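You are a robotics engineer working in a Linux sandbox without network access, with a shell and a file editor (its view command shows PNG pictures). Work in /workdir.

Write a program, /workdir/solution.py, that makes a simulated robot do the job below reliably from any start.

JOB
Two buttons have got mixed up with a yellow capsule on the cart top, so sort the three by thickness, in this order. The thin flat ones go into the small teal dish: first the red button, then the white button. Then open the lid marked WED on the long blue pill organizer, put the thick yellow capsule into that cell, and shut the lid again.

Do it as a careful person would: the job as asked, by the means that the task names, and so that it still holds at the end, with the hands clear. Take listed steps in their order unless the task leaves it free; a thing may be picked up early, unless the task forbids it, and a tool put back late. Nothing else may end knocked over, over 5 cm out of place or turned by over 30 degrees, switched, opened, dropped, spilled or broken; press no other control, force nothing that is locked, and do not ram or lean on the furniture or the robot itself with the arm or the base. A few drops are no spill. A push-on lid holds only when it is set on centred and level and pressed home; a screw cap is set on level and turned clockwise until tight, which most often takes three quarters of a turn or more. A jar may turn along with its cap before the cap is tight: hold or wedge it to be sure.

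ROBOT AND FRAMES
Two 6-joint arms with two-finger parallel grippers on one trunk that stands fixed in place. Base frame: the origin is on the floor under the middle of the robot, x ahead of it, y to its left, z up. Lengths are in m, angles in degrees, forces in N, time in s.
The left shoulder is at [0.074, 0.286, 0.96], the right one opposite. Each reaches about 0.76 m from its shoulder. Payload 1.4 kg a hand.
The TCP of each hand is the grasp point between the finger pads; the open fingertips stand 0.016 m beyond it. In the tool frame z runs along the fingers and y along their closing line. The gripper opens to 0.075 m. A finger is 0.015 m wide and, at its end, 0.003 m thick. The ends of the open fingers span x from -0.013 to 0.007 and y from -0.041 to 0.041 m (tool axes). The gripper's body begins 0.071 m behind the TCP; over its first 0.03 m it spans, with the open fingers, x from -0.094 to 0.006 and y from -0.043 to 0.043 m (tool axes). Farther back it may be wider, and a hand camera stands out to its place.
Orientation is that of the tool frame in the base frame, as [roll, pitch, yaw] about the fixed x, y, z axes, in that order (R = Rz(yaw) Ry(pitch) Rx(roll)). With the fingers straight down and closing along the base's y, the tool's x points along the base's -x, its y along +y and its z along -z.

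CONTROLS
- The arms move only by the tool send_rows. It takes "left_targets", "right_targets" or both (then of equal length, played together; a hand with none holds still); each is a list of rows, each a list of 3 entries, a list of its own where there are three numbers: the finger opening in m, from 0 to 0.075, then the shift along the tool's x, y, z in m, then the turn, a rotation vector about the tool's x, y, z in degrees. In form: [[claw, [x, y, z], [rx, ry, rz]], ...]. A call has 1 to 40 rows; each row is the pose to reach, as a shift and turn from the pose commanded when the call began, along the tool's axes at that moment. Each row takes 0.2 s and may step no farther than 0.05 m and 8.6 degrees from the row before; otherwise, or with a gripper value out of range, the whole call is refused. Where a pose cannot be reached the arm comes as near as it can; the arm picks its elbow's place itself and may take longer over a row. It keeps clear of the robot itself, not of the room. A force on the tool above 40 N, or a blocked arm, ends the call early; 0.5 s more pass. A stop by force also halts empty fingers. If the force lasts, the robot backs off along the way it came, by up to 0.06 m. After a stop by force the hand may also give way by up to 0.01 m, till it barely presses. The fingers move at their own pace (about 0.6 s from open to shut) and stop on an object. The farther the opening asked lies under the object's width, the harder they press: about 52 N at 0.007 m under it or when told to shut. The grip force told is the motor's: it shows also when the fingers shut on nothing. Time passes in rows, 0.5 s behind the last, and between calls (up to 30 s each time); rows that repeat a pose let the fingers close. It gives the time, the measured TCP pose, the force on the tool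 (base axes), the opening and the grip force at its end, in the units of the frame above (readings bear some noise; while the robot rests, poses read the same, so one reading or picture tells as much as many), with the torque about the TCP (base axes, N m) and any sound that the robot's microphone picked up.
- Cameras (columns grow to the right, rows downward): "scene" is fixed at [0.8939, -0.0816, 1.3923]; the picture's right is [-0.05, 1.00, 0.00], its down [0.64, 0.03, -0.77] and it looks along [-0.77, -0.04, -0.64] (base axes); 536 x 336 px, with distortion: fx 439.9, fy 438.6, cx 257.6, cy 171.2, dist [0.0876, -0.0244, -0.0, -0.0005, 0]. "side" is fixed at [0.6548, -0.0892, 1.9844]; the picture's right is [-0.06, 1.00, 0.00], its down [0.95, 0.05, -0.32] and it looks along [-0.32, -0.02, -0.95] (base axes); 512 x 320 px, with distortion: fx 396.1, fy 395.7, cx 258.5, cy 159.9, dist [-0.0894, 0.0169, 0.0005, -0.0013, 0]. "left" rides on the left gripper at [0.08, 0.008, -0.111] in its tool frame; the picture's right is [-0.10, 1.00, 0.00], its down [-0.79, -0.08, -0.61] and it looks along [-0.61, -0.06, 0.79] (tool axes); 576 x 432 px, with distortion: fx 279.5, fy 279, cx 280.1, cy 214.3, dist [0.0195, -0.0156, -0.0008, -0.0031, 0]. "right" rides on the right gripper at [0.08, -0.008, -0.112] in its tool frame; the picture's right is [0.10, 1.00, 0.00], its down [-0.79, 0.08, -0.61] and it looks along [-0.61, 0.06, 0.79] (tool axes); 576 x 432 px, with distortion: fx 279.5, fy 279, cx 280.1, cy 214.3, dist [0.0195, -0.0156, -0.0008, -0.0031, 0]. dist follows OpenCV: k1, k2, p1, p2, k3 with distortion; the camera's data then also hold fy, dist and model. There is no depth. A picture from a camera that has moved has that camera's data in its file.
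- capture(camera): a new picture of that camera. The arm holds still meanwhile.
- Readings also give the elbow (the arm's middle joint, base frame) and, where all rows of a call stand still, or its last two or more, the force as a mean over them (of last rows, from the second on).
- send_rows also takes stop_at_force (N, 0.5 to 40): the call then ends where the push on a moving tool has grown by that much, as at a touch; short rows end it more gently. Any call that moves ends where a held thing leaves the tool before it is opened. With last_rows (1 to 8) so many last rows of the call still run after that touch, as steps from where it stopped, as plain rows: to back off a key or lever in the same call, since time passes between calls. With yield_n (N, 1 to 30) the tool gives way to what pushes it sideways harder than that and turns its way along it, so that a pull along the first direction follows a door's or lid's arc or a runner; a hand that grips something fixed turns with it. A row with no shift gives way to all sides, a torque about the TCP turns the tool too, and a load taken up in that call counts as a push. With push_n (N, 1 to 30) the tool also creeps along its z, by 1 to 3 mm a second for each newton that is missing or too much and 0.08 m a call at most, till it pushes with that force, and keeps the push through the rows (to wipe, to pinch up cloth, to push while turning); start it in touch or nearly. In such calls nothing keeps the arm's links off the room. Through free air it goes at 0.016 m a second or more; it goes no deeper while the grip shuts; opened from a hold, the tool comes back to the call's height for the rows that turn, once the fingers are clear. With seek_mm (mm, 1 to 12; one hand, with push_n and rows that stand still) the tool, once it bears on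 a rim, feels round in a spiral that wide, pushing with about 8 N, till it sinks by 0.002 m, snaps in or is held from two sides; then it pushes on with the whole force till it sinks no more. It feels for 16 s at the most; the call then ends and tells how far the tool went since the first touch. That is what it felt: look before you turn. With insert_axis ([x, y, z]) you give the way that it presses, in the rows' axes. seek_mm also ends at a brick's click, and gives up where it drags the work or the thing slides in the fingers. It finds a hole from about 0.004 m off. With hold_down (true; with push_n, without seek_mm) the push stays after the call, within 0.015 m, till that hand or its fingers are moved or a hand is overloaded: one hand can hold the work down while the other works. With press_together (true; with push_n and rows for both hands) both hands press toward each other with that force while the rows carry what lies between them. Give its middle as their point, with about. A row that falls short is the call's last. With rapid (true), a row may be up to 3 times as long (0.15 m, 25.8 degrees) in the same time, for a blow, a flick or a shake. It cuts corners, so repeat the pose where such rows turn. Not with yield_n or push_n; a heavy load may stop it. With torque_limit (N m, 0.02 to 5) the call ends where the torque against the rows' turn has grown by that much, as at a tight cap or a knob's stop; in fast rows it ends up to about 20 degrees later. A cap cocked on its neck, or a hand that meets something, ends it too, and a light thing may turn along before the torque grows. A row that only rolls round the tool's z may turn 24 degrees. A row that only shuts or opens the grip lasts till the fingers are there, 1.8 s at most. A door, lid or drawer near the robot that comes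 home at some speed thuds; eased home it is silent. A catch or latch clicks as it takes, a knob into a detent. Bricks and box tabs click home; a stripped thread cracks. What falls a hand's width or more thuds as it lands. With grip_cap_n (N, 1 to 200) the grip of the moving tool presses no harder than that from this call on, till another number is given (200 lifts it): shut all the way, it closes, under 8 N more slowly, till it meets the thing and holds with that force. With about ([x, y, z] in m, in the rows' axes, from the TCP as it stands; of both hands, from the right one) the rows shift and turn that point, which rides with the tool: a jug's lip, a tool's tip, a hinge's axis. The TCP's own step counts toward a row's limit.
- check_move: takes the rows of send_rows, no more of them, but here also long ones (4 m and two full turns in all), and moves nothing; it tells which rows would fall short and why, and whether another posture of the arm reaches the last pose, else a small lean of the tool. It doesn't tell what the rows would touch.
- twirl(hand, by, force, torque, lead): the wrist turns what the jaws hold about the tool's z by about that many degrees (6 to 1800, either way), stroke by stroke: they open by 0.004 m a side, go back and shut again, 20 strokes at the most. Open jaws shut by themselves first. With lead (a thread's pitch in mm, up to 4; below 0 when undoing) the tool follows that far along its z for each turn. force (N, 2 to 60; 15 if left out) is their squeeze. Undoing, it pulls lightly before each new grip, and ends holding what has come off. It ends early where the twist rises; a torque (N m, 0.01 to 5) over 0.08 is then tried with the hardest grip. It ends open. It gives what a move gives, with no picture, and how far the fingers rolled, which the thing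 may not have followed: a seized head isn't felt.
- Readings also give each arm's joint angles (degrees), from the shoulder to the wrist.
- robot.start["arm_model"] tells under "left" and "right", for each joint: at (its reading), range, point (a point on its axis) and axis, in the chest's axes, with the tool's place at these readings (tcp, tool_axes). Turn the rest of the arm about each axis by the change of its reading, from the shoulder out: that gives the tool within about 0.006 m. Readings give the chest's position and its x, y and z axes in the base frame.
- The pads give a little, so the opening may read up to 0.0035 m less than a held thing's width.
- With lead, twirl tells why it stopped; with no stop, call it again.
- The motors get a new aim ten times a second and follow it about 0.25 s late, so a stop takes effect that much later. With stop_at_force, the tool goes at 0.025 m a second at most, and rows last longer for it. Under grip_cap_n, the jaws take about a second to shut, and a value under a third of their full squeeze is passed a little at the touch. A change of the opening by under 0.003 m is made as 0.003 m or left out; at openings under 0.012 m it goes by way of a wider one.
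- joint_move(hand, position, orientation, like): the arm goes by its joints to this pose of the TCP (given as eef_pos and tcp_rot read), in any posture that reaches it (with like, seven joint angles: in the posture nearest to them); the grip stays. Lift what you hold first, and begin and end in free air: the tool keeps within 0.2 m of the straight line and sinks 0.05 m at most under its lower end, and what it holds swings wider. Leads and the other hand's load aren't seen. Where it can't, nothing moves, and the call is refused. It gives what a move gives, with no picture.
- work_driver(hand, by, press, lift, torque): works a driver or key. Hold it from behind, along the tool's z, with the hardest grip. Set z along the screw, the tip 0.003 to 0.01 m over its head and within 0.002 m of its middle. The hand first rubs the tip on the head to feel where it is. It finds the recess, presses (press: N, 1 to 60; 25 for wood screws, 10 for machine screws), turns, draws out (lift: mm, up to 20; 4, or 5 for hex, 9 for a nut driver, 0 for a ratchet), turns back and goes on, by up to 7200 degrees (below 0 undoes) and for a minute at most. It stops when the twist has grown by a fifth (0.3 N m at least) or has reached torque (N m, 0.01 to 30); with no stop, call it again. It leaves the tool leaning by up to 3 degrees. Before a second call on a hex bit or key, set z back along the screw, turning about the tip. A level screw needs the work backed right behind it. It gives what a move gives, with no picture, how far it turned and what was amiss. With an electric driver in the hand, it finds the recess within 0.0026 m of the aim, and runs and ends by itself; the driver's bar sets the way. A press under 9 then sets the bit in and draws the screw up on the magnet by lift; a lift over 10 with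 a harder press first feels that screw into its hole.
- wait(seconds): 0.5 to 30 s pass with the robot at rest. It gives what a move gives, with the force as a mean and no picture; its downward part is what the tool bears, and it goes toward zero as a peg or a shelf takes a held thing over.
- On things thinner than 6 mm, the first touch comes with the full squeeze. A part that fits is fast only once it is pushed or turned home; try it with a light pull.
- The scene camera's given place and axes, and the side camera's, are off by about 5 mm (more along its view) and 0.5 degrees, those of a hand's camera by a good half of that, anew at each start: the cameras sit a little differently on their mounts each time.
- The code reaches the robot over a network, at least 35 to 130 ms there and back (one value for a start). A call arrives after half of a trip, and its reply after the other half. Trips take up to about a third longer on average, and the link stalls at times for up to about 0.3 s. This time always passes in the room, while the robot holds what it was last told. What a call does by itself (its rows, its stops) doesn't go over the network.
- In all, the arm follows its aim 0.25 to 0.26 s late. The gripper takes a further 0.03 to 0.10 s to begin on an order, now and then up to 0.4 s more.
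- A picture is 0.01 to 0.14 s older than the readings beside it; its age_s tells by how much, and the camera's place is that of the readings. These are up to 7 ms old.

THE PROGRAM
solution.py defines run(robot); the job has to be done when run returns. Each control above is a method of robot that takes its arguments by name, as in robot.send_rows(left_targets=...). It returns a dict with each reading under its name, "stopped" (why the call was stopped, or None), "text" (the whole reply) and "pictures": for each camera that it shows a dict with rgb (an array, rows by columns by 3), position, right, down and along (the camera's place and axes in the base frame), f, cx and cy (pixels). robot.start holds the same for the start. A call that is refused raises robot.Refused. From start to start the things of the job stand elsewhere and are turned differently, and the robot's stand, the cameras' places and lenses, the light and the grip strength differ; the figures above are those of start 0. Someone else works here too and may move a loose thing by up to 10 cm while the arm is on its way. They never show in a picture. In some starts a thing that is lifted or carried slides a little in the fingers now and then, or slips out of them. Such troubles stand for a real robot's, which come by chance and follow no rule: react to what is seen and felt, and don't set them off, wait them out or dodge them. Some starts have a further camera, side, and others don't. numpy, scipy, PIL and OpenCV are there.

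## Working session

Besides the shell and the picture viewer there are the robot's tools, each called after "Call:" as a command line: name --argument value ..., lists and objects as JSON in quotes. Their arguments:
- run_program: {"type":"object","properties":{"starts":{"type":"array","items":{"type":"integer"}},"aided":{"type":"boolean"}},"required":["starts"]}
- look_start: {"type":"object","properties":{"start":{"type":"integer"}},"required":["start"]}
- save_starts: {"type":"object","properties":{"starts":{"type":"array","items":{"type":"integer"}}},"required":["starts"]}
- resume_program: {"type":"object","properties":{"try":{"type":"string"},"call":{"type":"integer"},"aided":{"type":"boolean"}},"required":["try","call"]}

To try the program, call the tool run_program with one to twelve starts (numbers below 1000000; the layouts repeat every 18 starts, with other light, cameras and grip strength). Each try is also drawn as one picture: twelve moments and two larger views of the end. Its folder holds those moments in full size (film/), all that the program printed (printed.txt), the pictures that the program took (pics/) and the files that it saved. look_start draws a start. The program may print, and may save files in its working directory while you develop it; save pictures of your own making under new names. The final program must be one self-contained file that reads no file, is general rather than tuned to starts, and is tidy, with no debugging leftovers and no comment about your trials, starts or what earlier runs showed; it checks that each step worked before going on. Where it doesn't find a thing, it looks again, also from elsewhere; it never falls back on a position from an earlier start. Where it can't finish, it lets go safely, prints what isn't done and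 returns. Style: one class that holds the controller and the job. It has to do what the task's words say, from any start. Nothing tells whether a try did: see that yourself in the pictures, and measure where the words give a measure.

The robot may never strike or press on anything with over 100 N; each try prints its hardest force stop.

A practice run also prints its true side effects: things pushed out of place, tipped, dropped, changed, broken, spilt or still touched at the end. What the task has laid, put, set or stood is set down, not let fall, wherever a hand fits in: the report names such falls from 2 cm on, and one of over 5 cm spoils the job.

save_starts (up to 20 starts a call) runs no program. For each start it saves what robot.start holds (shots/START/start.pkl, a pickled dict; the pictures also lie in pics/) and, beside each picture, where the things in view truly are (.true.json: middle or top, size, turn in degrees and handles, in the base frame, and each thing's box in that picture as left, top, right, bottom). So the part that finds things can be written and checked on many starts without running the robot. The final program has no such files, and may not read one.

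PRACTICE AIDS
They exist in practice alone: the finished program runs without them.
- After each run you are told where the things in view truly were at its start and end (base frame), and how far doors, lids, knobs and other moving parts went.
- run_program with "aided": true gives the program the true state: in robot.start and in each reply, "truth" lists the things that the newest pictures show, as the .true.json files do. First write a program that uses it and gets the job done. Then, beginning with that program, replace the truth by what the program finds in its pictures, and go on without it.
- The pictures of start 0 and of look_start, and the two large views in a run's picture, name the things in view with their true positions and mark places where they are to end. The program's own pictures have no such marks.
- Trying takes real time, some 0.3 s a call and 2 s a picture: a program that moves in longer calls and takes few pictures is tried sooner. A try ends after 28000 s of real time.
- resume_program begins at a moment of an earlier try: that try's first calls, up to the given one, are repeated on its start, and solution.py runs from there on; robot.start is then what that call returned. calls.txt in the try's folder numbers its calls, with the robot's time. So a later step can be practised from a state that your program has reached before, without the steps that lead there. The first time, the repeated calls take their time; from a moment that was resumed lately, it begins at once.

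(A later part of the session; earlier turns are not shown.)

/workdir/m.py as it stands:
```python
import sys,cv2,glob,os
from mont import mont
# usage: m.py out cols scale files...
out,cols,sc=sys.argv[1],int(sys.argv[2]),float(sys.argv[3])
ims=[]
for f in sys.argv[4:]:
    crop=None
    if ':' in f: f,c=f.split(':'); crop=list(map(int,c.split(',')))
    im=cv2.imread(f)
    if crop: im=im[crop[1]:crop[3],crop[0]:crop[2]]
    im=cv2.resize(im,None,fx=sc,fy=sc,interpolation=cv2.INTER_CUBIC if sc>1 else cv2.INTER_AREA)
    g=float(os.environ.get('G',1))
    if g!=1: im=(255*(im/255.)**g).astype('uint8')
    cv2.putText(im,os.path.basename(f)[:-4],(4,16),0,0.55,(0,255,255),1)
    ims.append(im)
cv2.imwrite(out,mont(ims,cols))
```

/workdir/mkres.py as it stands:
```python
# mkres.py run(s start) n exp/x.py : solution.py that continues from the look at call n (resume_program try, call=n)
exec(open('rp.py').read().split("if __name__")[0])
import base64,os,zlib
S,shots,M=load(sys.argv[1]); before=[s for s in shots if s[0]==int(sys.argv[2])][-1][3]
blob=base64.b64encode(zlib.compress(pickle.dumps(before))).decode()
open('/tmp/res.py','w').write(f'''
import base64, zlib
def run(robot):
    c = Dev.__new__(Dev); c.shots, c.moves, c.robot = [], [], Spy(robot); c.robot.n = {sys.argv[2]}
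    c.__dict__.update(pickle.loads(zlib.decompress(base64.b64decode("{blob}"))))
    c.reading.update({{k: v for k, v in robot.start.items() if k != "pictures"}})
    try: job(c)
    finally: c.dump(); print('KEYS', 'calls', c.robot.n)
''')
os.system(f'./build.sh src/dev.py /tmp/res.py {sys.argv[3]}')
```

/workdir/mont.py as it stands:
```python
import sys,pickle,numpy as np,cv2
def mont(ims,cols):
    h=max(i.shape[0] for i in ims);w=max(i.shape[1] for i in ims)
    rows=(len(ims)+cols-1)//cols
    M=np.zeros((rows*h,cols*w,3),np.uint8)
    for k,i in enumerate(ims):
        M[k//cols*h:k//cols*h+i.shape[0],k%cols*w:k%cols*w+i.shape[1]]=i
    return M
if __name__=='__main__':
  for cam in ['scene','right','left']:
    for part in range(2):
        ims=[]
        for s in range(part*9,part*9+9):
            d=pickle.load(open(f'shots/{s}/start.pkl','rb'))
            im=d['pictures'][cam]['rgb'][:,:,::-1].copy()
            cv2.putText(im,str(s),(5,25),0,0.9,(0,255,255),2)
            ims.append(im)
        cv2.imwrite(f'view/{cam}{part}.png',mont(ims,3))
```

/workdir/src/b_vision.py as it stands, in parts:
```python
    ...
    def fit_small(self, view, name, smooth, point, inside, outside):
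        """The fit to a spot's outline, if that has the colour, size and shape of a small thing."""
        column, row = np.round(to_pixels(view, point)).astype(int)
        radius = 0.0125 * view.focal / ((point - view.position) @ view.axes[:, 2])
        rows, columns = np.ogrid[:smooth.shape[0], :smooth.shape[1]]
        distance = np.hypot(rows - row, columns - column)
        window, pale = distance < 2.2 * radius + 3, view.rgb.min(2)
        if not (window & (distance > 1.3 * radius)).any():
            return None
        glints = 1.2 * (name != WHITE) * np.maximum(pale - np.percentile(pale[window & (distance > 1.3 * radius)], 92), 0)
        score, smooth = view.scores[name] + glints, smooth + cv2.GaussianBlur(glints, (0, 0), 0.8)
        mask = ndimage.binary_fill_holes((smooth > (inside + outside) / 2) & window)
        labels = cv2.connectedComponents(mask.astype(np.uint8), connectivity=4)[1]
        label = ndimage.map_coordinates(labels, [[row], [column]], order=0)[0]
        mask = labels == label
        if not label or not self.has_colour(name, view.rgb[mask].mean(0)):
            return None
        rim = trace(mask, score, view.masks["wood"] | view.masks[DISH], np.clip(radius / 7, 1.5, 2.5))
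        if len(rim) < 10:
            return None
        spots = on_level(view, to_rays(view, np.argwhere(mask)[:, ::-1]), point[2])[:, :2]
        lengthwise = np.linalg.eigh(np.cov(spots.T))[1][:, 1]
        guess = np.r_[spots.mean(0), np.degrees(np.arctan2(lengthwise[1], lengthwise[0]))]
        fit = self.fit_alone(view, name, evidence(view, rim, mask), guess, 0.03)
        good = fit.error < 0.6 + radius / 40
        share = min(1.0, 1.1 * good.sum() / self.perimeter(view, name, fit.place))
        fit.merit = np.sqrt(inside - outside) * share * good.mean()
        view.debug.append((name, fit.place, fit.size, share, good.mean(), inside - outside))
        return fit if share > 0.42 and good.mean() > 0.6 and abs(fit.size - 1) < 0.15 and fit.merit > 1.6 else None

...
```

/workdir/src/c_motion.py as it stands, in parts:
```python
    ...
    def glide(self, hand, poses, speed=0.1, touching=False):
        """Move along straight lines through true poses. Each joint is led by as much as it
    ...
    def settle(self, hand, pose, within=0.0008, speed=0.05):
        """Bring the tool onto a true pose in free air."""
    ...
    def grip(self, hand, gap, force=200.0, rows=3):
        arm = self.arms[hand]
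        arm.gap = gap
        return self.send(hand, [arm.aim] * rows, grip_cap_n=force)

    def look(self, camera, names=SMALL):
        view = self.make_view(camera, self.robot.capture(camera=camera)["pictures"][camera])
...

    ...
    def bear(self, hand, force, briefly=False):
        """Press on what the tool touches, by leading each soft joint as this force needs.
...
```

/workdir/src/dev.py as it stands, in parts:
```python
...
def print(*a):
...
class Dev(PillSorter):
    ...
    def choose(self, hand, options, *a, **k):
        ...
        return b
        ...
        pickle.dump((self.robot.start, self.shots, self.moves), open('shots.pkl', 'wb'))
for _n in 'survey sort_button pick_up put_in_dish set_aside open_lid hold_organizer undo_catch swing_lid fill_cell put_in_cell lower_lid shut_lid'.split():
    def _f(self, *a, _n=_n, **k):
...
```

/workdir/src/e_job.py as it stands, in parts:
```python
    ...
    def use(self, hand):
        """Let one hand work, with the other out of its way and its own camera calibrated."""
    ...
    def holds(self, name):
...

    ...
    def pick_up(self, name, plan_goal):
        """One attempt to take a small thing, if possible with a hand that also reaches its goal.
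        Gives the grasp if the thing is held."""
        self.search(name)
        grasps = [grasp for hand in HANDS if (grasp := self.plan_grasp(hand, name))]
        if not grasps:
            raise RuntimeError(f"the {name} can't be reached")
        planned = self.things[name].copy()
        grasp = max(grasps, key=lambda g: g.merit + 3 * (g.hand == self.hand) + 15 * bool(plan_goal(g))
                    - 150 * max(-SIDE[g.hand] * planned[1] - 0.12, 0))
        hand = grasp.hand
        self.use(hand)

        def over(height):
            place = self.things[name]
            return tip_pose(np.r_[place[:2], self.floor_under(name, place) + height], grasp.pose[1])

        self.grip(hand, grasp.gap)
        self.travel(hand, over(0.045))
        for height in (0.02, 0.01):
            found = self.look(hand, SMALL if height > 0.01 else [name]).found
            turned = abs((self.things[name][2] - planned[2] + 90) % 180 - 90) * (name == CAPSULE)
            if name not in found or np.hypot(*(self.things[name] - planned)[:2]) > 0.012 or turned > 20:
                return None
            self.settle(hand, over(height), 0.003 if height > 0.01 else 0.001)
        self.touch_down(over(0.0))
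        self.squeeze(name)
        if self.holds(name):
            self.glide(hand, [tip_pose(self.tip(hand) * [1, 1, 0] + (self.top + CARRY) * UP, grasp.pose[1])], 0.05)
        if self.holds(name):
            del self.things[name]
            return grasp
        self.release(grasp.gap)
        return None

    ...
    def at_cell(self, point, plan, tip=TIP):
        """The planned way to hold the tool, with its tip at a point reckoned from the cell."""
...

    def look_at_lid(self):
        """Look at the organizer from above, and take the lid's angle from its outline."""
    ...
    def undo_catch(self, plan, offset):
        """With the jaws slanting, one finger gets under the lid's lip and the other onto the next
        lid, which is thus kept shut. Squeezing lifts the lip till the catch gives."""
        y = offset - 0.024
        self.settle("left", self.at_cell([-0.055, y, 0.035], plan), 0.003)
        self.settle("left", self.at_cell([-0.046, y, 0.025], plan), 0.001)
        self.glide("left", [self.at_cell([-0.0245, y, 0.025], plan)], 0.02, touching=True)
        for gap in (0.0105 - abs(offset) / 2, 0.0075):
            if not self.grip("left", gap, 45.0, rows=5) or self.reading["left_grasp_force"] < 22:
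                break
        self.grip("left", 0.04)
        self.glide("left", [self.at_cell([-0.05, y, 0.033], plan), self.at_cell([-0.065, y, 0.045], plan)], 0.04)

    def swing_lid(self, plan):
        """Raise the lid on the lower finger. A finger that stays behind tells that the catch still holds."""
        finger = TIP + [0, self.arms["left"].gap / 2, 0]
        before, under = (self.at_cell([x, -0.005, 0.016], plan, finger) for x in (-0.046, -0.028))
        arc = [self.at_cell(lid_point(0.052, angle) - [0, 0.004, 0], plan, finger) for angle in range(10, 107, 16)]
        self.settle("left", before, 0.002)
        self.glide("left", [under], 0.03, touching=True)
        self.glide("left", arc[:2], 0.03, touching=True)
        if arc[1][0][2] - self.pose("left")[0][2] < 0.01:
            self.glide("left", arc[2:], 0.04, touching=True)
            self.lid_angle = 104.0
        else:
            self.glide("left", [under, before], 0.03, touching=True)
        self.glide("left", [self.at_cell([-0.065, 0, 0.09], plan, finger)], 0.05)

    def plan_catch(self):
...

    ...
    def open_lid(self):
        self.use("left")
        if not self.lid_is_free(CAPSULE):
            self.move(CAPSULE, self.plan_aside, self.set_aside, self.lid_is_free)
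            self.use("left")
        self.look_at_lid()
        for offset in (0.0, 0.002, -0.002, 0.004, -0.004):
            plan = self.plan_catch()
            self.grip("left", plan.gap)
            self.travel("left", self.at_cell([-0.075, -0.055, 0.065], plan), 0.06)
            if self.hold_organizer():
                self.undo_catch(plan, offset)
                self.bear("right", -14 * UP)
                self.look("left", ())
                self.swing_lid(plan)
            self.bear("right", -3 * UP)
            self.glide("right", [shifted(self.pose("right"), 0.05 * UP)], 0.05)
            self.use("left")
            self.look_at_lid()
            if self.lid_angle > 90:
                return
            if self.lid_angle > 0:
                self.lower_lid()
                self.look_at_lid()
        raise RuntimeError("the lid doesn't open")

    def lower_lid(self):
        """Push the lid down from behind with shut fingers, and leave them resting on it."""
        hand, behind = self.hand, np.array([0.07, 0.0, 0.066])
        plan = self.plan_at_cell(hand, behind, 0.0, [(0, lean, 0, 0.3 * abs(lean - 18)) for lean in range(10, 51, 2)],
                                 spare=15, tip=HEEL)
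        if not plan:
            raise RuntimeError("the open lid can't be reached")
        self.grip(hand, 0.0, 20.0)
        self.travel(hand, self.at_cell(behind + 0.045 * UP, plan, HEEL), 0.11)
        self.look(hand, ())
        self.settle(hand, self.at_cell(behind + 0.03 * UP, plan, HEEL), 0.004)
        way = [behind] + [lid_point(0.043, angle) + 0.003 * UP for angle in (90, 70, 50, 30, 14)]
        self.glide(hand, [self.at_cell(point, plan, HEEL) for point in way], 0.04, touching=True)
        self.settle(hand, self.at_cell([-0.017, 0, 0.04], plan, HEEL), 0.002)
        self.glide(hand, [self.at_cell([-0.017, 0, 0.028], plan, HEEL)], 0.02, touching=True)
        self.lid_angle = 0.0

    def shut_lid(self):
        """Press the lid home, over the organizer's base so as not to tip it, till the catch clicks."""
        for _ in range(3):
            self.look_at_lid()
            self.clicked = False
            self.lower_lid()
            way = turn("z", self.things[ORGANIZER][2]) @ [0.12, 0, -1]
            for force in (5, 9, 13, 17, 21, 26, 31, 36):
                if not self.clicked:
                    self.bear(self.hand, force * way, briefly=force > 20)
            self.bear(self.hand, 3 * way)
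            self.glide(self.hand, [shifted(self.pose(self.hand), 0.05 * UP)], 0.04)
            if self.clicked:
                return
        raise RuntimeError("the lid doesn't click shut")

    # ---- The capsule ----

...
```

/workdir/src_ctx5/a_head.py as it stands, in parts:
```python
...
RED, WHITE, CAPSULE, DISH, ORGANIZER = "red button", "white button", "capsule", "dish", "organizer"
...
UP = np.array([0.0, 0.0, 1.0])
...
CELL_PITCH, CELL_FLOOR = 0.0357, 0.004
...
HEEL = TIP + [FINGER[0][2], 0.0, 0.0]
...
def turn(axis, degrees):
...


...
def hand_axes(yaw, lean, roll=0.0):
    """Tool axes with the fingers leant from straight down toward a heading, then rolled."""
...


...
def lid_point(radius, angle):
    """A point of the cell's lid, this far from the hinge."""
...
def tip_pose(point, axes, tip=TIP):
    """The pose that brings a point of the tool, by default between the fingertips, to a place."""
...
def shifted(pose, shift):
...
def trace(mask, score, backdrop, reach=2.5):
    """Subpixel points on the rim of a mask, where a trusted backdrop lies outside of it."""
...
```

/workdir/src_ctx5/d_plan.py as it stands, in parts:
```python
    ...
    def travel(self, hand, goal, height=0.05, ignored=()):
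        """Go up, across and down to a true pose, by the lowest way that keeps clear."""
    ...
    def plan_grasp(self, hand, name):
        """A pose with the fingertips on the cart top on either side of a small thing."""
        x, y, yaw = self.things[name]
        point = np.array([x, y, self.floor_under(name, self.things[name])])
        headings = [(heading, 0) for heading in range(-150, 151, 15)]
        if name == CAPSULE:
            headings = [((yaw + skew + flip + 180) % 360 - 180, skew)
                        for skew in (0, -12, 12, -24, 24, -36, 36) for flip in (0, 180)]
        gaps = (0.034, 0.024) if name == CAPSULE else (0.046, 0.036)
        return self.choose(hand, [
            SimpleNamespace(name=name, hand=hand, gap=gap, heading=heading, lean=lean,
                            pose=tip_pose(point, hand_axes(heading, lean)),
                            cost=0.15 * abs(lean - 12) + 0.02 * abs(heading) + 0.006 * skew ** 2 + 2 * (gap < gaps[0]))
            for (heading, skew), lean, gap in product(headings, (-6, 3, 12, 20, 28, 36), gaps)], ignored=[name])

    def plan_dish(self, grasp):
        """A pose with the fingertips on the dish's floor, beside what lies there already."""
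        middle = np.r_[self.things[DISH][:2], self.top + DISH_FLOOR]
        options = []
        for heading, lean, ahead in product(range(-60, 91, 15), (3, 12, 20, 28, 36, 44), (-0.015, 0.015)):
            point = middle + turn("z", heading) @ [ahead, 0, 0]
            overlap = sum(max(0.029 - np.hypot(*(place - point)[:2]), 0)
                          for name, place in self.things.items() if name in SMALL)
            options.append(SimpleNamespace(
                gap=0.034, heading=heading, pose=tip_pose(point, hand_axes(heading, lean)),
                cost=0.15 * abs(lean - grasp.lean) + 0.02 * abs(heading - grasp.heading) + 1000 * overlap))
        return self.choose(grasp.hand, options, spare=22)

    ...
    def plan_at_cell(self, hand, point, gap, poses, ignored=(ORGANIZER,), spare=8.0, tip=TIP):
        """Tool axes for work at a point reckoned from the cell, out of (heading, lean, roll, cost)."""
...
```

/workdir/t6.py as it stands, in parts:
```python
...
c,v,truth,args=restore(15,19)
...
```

```bash
cd /workdir && cut -c1-200 runs/025_start1/log.txt; ls runs/025_start1/pics; G=0.6 python3 m.py view/b.png 3 2.2 $(ls runs/025_start1/pics/*left.png | tail -6 | sed 's/$/:200,110,400,270/')
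```

```text
#85 look left err [  0.8  13.9 -12.1   2.9   2.1  -2.4] A org[1.7 8.1]
   plan left {'gap': 0.026, 'room': 0.015, 'merit': 12.0, 'left_over': 27.187} lean 65 head -3
#86 t=219.0 left tip to [416.8  89.7  35. ] miss [-0.6  1.2 -1.5] 0.3deg F [-0.4, -1.7, 2.7] 
#87 t=220.8 left tip to [425.8  89.8  25. ] miss [-1.   0.8 -0.7] 0.4deg F [-2.8, 1.4, 2.5] 
#88 t=222.4 left tip to [425.8  89.8  25. ] miss [0.5 0.5 0.1] 0.3deg F [-1.0, 0.1, 3.2] 
#89 t=225.0 left tip to [447.3  89.9  25. ] miss [-0.3 -1.2  2.6] 0.8deg F [-3.3, 0.0, 2.0] 
#91 left grip (0.0225, 45) -> 0.0221 0.0 tip [-25.3 -24.8  25.5] org [([0.471, 0.107, 0.812], -90.0, 0)] lid [-0.0] 
   F [-2.1, 2.1, 1.4] [-0.04, -0.02, 0.03] [-0.1, -1.6, 17.5] [0.4313, 0.076, 0.8383] [-113.8, 16.4, -98.8]
#93 left grip (0.0194, 45) -> 0.0192 0.1 tip [-25.4 -25.1  25.2] org [([0.471, 0.107, 0.812], -90.0, 0)] lid [-0.0] 
   F [-3.2, 1.0, 1.7] [-0.04, -0.02, 0.08] [-0.9, -1.6, 17.8] [0.4312, 0.0757, 0.838] [-113.8, 16.3, -98.9]
#95 left grip (0.0163, 45) -> 0.0166 1.2 tip [-25.6 -25.4  24.8] org [([0.471, 0.107, 0.812], -90.0, 0)] lid [0.0] 
   F [-2.8, 0.3, 2.6] [-0.02, -0.04, 0.04] [-0.5, 0.1, 18.1] [0.431, 0.0754, 0.8376] [-113.9, 16.3, -99.1]
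#97 left grip (0.0132, 45) -> 0.0122 8.3 tip [-24.6 -25.8  26.2] org [([0.474, 0.106, 0.812], -91.0, 0)] lid [11.1] 
   F [-1.8, 0.4, 1.0] [-0.18, -0.1, -0.06] [-0.5, 0.1, 17.5] [0.432, 0.075, 0.839] [-113.6, 16.0, -98.8]
#99 left grip (0.0101, 45) -> 0.0118 17.3 tip [-24.5 -25.7  26.3] org [([0.474, 0.106, 0.812], -91.0, 0)] lid [11.0] 
   F [-2.1, 1.0, -0.1] [-0.27, -0.2, -0.03] [-0.8, -0.8, 17.7] [0.4321, 0.0751, 0.8391] [-113.6, 15.8, -98.7]
111_left.json
111_left.png
112_left.json
112_left.png
118_left.json
118_left.png
120_left.json
120_left.png
122_left.json
122_left.png
124_left.json
124_left.png
127_left.json
127_left.png
129_left.json
129_left.png
```

View /workdir/view/b.png

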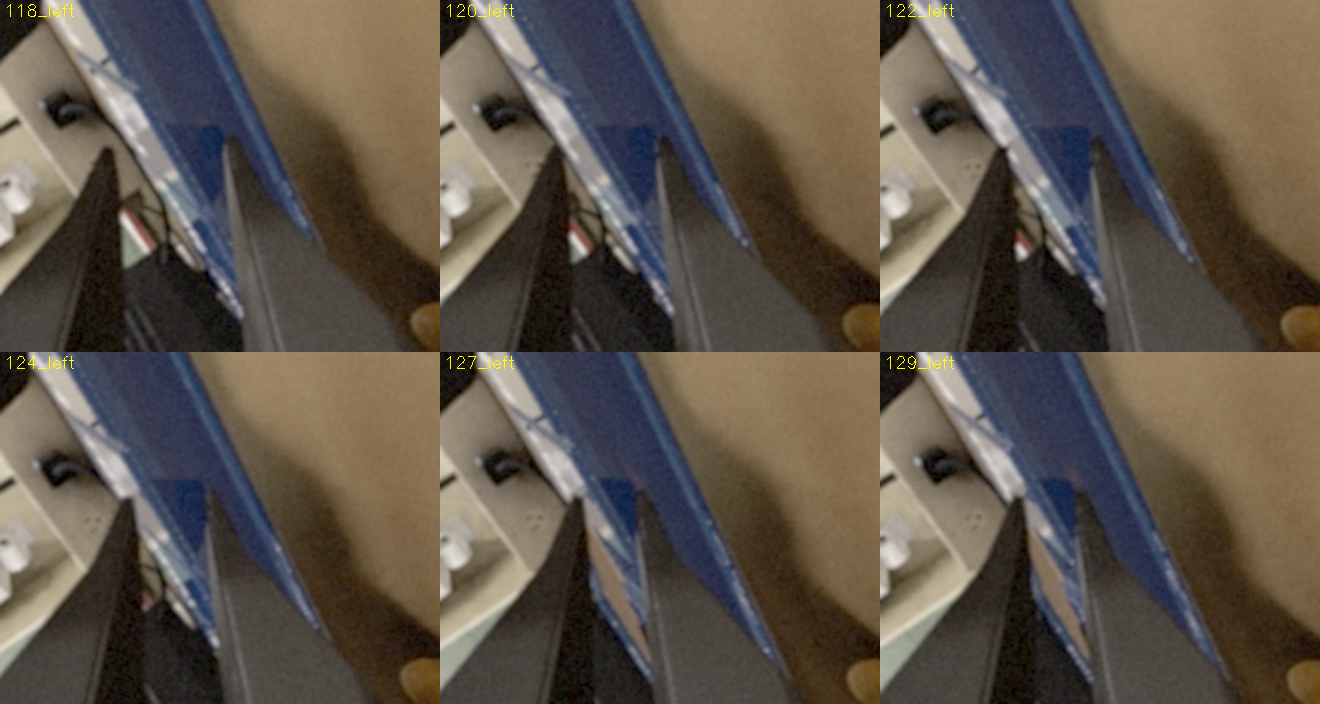

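```bash
cd /workdir && cat > exp/r1.py <<'E'
def job(c):
    c.look('left', ()); plan = c.plan_catch(); y = -0.024
    c.settle("left", c.at_cell([-0.055, y, 0.035], plan), 0.003)
    c.settle("left", c.at_cell([-0.046, y, 0.025], plan), 0.001)
    c.glide("left", [c.at_cell([-0.0245, y, 0.025], plan)], 0.02, touching=True)
    c.grip('left', 0.02)
    c.bear('left', -6 * UP)
    for gap in (0.0105, 0.0, 0.04):
        c.grip('left', gap, 45, rows=5); print('   F', c.reading['left_force'], c.reading['left_ft_torque'], c.reading['right_force'], c.reading['left_eef_pos'], c.reading['left_tcp_rot'])
E
python3 mkres.py 24s1 84 exp/r1.py
```

```text
(no output)
```

Call:
resume_program --try "024_start1" --call 84 --aided true

```text
start 1: the program ran to its end; ended at 238 s after 12 calls; force stops 0; side effects: pill box friday is still touched; picture: runs/026_start1/film.png
truly, at the start (base frame, m): coat button middle [0.393, 0.035, 0.802], turned 26.0 degrees; pill dish middle [0.548, -0.111, 0.81], turned 45.0 degrees; coat button middle [0.356, -0.113, 0.802], turned -94.0 degrees; morning pill organizer wednesday lid middle [0.465, 0.106, 0.826], turned to -0.0 degrees (shut 0.0, open 110.0); fish oil capsule middle [0.385, 0.109, 0.805], turned -159.0 degrees; morning pill organizer wednesday cell top [0.47, 0.106, 0.804], turned -90.0 degrees; microwave power dial middle [0.383, 0.37, 1.04], turned to 180.0 degrees (shut 0.0, open 180.0); microwave timer middle [0.383, 0.37, 0.93], turned to 0.0 degrees (shut 0.0, open 200.0); morning pill organizer monday lid middle [0.465, 0.177, 0.826], turned to -0.0 degrees (shut 0.0, open 110.0); morning pill organizer sunday lid middle [0.465, 0.213, 0.826], turned to -0.0 degrees (shut 0.0, open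 110.0); morning pill organizer tuesday lid middle [0.465, 0.142, 0.826], turned to -0.0 degrees (shut 0.0, open 110.0); morning pill organizer thursday lid middle [0.465, 0.07, 0.826], turned to -0.0 degrees (shut 0.0, open 110.0); morning pill organizer middle [0.47, 0.106, 0.812], turned -90.0 degrees; morning pill organizer saturday lid middle [0.465, -0.001, 0.826], turned to -0.0 degrees (shut 0.0, open 110.0); morning pill organizer friday lid middle [0.465, 0.034, 0.826], turned to -0.0 degrees (shut 0.0, open 110.0); cart leaf bracket middle [0.339, 0.384, 0.733], turned to 0.0 degrees (shut 0.0, open 90.0)
truly, at the end (base frame, m): coat button middle [0.572, -0.108, 0.807], turned 26.0 degrees; pill dish middle [0.548, -0.109, 0.81], turned 44.0 degrees; coat button middle [0.538, -0.109, 0.807], turned -96.0 degrees; morning pill organizer wednesday lid middle [0.47, 0.106, 0.832], turned to 12.0 degrees (shut 0.0, open 110.0); fish oil capsule middle [0.385, 0.109, 0.805], turned -159.0 degrees; morning pill organizer wednesday cell top [0.474, 0.106, 0.804], turned -92.0 degrees; morning pill organizer friday lid middle [0.468, 0.035, 0.826], turned to -0.0 degrees (shut 0.0, open 110.0); morning pill organizer saturday lid middle [0.467, -0.001, 0.826], turned to -0.0 degrees (shut 0.0, open 110.0); morning pill organizer thursday lid middle [0.468, 0.071, 0.826], turned to -0.0 degrees (shut 0.0, open 110.0); morning pill organizer middle [0.474, 0.106, 0.812], turned -92.0 degrees; morning pill organizer tuesday lid middle [0.47, 0.142, 0.826], turned to -0.0 degrees (shut 0.0, open 110.0); morning pill organizer monday lid middle [0.471, 0.178, 0.826], turned to -0.0 degrees (shut 0.0, open 110.0); morning pill organizer sunday lid middle [0.472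, 0.213, 0.826], turned to -0.0 degrees (shut 0.0, open 110.0); microwave timer middle [0.383, 0.37, 0.93], turned to 0.0 degrees (shut 0.0, open 200.0); water bottle middle [0.75, -0.104, 0.906], turned 90.0 degrees; cart leaf bracket middle [0.339, 0.384, 0.733], turned to 0.0 degrees (shut 0.0, open 90.0)
truly, parts that move: morning pill organizer wednesday lid turns from 0 (shut) to 110 (open) degrees: -0 at the start, -0 to 12 on the way, 12 at the end; microwave power dial turns from 0 (shut) to 180 (open) degrees: 180 at the start, 180 to 180 on the way, 180 at the end; microwave timer turns from 0 (shut) to 200 (open) degrees: 0 at the start, 0 to 0 on the way, 0 at the end; morning pill organizer monday lid turns from 0 (shut) to 110 (open) degrees: -0 at the start, -0 to -0 on the way, -0 at the end; morning pill organizer sunday lid turns from 0 (shut) to 110 (open) degrees: -0 at the start, -0 to -0 on the way, -0 at the end; morning pill organizer tuesday lid turns from 0 (shut) to 110 (open) degrees: -0 at the start, -0 to -0 on the way, -0 at the end; morning pill organizer thursday lid turns from 0 (shut) to 110 (open) degrees: -0 at the start, -0 to 0.1 on the way, -0 at the end; morning pill organizer saturday lid turns from 0 (shut) to 110 (open) degrees: -0 at the start, -0 to -0 on the way, -0 at the end
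KEYS calls 96
```

```bash
cd /workdir && cut -c1-200 runs/026_start1/log.txt | tail -12
```

```text
#88 t=222.4 left tip to [426.2  89.7  25. ] miss [ 0.1 -0.4 -1.4] 0.2deg F [-1.3, 1.3, 2.8] 
#89 t=224.0 left tip to [426.2  89.7  25. ] miss [1.3 0.4 0.8] 0.3deg F [1.0, -0.8, -3.0] 
#90 t=225.6 left tip to [426.2  89.7  25. ] miss [-0.4 -0.4  1. ] 0.1deg F [1.1, 0.0, -3.5] 
#91 t=228.2 left tip to [447.7  89.9  25. ] miss [-1.1 -0.7  2. ] 0.7deg F [-3.3, 1.3, 1.8] 
#92 left grip (0.02,) -> 0.0202 0.1 tip [-26.  -24.2  24.4] org [([0.471, 0.107, 0.812], -90.0, 0)] lid [-0.0] 
#93 bear left [-0. -0. -6.] F [0.3, -1.4, 5.1] tip [-27.4 -25.1  21.8] org [([0.471, 0.107, 0.812], -90.0, 0)] lid [-0.0] 
#94 left grip (0.0105, 45) -> 0.0112 20.6 tip [-26.6 -26.   25. ] org [([0.474, 0.106, 0.812], -92.0, 0)] lid [11.5] 
   F [-0.2, 0.1, 3.3] [-0.18, -0.23, -0.03] [-0.9, -1.0, 18.3] [0.4306, 0.0749, 0.8372] [-113.0, 15.7, -98.9]
#95 left grip (0.0, 45) -> 0.0109 43.7 tip [-26.7 -26.2  25. ] org [([0.474, 0.106, 0.812], -92.0, 0)] lid [11.3] 
   F [1.1, 0.2, 2.1] [-0.32, -0.26, -0.03] [-1.0, -0.9, 17.5] [0.4305, 0.0747, 0.8372] [-113.0, 15.5, -98.8]
#96 left grip (0.04, 45) -> 0.0394 0.0 tip [-28.2 -25.5  23.1] org [([0.474, 0.106, 0.812], -92.0, 0)] lid [12.0] 
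   F [-0.7, 0.3, 4.9] [0.03, 0.19, -0.04] [-1.1, -0.8, 17.6] [0.429, 0.0753, 0.8354] [-113.4, 15.8, -99.0]
```

```bash
cd /workdir && cat > ed.py <<'E'
H,I,V,M,P,J,D=['src/'+f for f in 'a_head.py a_init.py b_vision.py c_motion.py d_plan.py e_job.py dev.py'.split()]
def sub(f,old,new):
    s=open(f).read(); assert s.count(old)==1,(f,old,s.count(old)); open(f,'w').write(s.replace(old,new))
def span(f,a,b,new):
    s=open(f).read(); assert s.count(a)==1,(a,s.count(a)); i=s.index(a); j=s.index(b,i) if b else len(s); open(f,'w').write(s[:i]+new+s[j:])
E
python3 - <<'E'
from ed import *
sub(V,'''        rim = trace(mask, score, view.masks["wood"] | view.masks[DISH], np.clip(radius / 7, 1.5, 2.5))
''','''        backdrop = view.masks["wood"] | view.masks[DISH] | (name != WHITE) & (pale > 100)
        rim = trace(mask, score, backdrop, np.clip(radius / 7, 1.5, 2.5))
''')
span(J,'        for gap in (0.0105 - abs(offset) / 2','    def swing_lid','''        self.grip("left", 0.02)
        self.bear("left", -7 * UP)
        height = self.pose("left")[0][2]
        for gap in (0.0165, 0.013, 0.0095, 0.006):
            calm = self.grip("left", gap, 55.0, rows=4) and self.pose("left")[0][2] < height + 0.008
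            if not calm or self.reading["left_finger_gap"] < 0.0125 - abs(offset):
                break
        self.next_lid_lifted |= not calm
        self.grip("left", plan.gap)
        self.glide("left", [self.at_cell([-0.05, y, 0.033], plan), self.at_cell([-0.065, y, 0.045], plan)], 0.04)
        self.grip("left", 0.04)

''')
sub(I,"        self.clicked = False\n","        self.clicked = self.next_lid_lifted = False\n        self.tried = []\n")
span(J,'    def lower_lid(self):','    # ---- The capsule','''    def plan_press(self):
        plan = self.plan_at_cell(self.hand, [0.07, 0.0, 0.066], 0.0,
                                 [(0, lean, 0, 0.3 * abs(lean - 18)) for lean in range(10, 51, 2)], spare=15, tip=HEEL)
        if not plan:
            raise RuntimeError("the open lid can't be reached")
        return plan

    def lower_lid(self, plan):
        """Push the lid down from behind with shut fingers."""
        hand, behind = self.hand, np.array([0.07, 0.0, 0.066])
        self.grip(hand, 0.0, 20.0)
        self.travel(hand, self.at_cell(behind + 0.045 * UP, plan, HEEL), 0.11)
        self.look(hand, ())
        self.settle(hand, self.at_cell(behind + 0.03 * UP, plan, HEEL), 0.004)
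        way = [behind] + [lid_point(0.043, angle) + 0.003 * UP for angle in (90, 70, 50, 30, 14)]
        self.glide(hand, [self.at_cell(point, plan, HEEL) for point in way], 0.04, touching=True)
        self.lid_angle = 0.0

    def press_lid(self, plan, y, most):
        """Press a lid home, over the organizer's base so as not to tip it.
        Gives the force at which its catch clicked, if it did."""
        hand, way = self.hand, turn("z", self.things[ORGANIZER][2]) @ [0.12, 0, -1]
        self.clicked = False
        self.settle(hand, self.at_cell([-0.017, y, 0.04], plan, HEEL), 0.002)
        self.glide(hand, [self.at_cell([-0.017, y, 0.028], plan, HEEL)], 0.02, touching=True)
        for force in (5, 9, 13, 17, 21, 26, 31, 36):
            self.bear(hand, force * way, briefly=force > 20)
            if self.clicked or force > most:
                break
        self.bear(hand, 3 * way)
        self.glide(hand, [shifted(self.pose(hand), 0.05 * UP)], 0.04)
        return force if self.clicked else None

    def shut_lid(self):
        for _ in range(3):
            self.look_at_lid()
            plan = self.plan_press()
            self.lower_lid(plan)
            force = self.press_lid(plan, 0.0, np.inf)
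            if force:
                if self.next_lid_lifted:
                    self.press_lid(plan, -CELL_PITCH, force)
                return
        raise RuntimeError("the lid doesn't click shut")

''')
sub(J,"                self.lower_lid()\n","                self.lower_lid(self.plan_press())\n")
sub(J,'''        hand = grasp.hand
        self.use(hand)
''','''        hand = grasp.hand
        self.tried.append(grasp)
        self.use(hand)
''')
sub(J,'''        if self.holds(name):
            del self.things[name]
''','''        if self.holds(name):
            del self.things[name]
            self.tried.clear()
''')
span(P,'        return self.choose(hand, [\n            SimpleNamespace(name=name','    def plan_dish','''        options = [SimpleNamespace(name=name, hand=hand, gap=gap, heading=heading, lean=lean,
                                   pose=tip_pose(point, hand_axes(heading, lean)),
                                   cost=0.15 * abs(lean - 12) + 0.02 * abs(heading) + 0.006 * skew ** 2 + 2 * (gap < gaps[0]))
                   for (heading, skew), lean, gap in product(headings, (-6, 3, 12, 20, 28, 36), gaps)]
        for option, failed in product(options, self.tried):
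            option.cost += 4 * (abs(option.heading - failed.heading) + abs(option.lean - failed.lean) < 14)
        return self.choose(hand, options, ignored=[name])

''')
sub(P,'''small thing."""
        x, y, yaw''','''small thing,
        if possible unlike those that have just failed."""
        x, y, yaw''')
sub(D,"lower_lid shut_lid'","lower_lid press_lid shut_lid'")
E
python3 rp.py 24s2:69 | head -1;  ./build.sh src/dev.py exp/all.py
cat > summ.sh <<'E'
#!/bin/sh
# summ.sh RUN : short digest of each start's log
for d in runs/$1_start*; do echo "--- $d: $(grep -c '== pick_up' $d/log.txt) picks, $(grep -c '== undo' $d/log.txt) catches, $(grep -c '== press_lid' $d/log.txt) presses"; grep -E " \| |NOT OK|Stopped|LID|FILLED|\('(thurs|tues|fri|mon)day" $d/log.txt | cut -c1-170 | sed 's/the commanded pose.*//' | head -${2:-12}; done
E
chmod +x summ.sh; ./summ.sh 024 6
```

```text
24s2 69 left err [-11.9  12.2 -10.1   0.5   0.9  -0.7]  org[-11.5   3.7] whi[ 2.1 -7.4] cap[-1.7  0.7]
--- runs/024_start0: 3 picks, 1 catches, 0 presses
   LID 0 org [([0.47, -0.027, 0.812], -90.0, 0)] lid [-0.0] 
   LID 112 org [([0.472, -0.026, 0.812], -90.0, 0)] lid [109.6] 
   FILLED True 173 [([0.47, -0.028, 0.809], 175.0)]
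   LID 112 org [([0.472, -0.026, 0.812], -90.0, 0)] lid [109.6] 
   #141 | None ['heard: click']
--- runs/024_start1: 3 picks, 1 catches, 0 presses
   LID 0 org [([0.47, 0.106, 0.812], -90.0, 0)] lid [-0.0] 
   #89 | stopped in row 5 (left hand): the held thing left the tool; 
#89 left grip (0.0105, 45.0) -> 0.0109 0.0 tip [-19.3 -26.5  39.9] org [([0.483, 0.102, 0.812], -95.0, 0)] lid [19.8] [('thursday', 13.8)]
#90 left grip (0.04,) -> 0.0406 0.0 tip [-21.1 -25.8  35. ] org [([0.483, 0.102, 0.812], -95.0, 0)] lid [15.5] [('thursday', 8.8)]
#92 bear right [ -0.  -0. -14.] F [-0.9, -1.2, 15.5] tip [ -8.3 -78.8  30.3] org [([0.483, 0.102, 0.812], -95.0, 0)] lid [15.4] [('thursday', 8.7)]
#101 bear right [-0. -0. -3.] F [0.7, 0.0, 5.5] tip [-11.9 -77.4  32.1] org [([0.483, 0.102, 0.812], -95.0, 0)] lid [103.6] [('thursday', 8.2)]
--- runs/024_start2: 10 picks, 0 catches, 0 presses
Stopped, as the capsule couldn't be moved. Not done: open the WED lid, put the capsule into the WED cell, shut the WED lid.
--- runs/024_start3: 5 picks, 1 catches, 0 presses
   LID 0 org [([0.5, 0.02, 0.812], -90.0, 0)] lid [-0.0] 
   LID 112 org [([0.503, 0.021, 0.812], -90.0, 0)] lid [107.4] 
   #138 | stopped in row 3 (left hand): the held thing left the tool; 
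#138 t=344.1 left tip to [428.7  67.4  40. ] miss [  2.3  -0.4 -17.1] 0.2deg F [-0.8, -0.1, -2.9] NOT OK
   FILLED True 180 [([0.507, 0.016, 0.809], -3.0)]
   LID 112 org [([0.503, 0.021, 0.812], -90.0, 0)] lid [107.4] 
```

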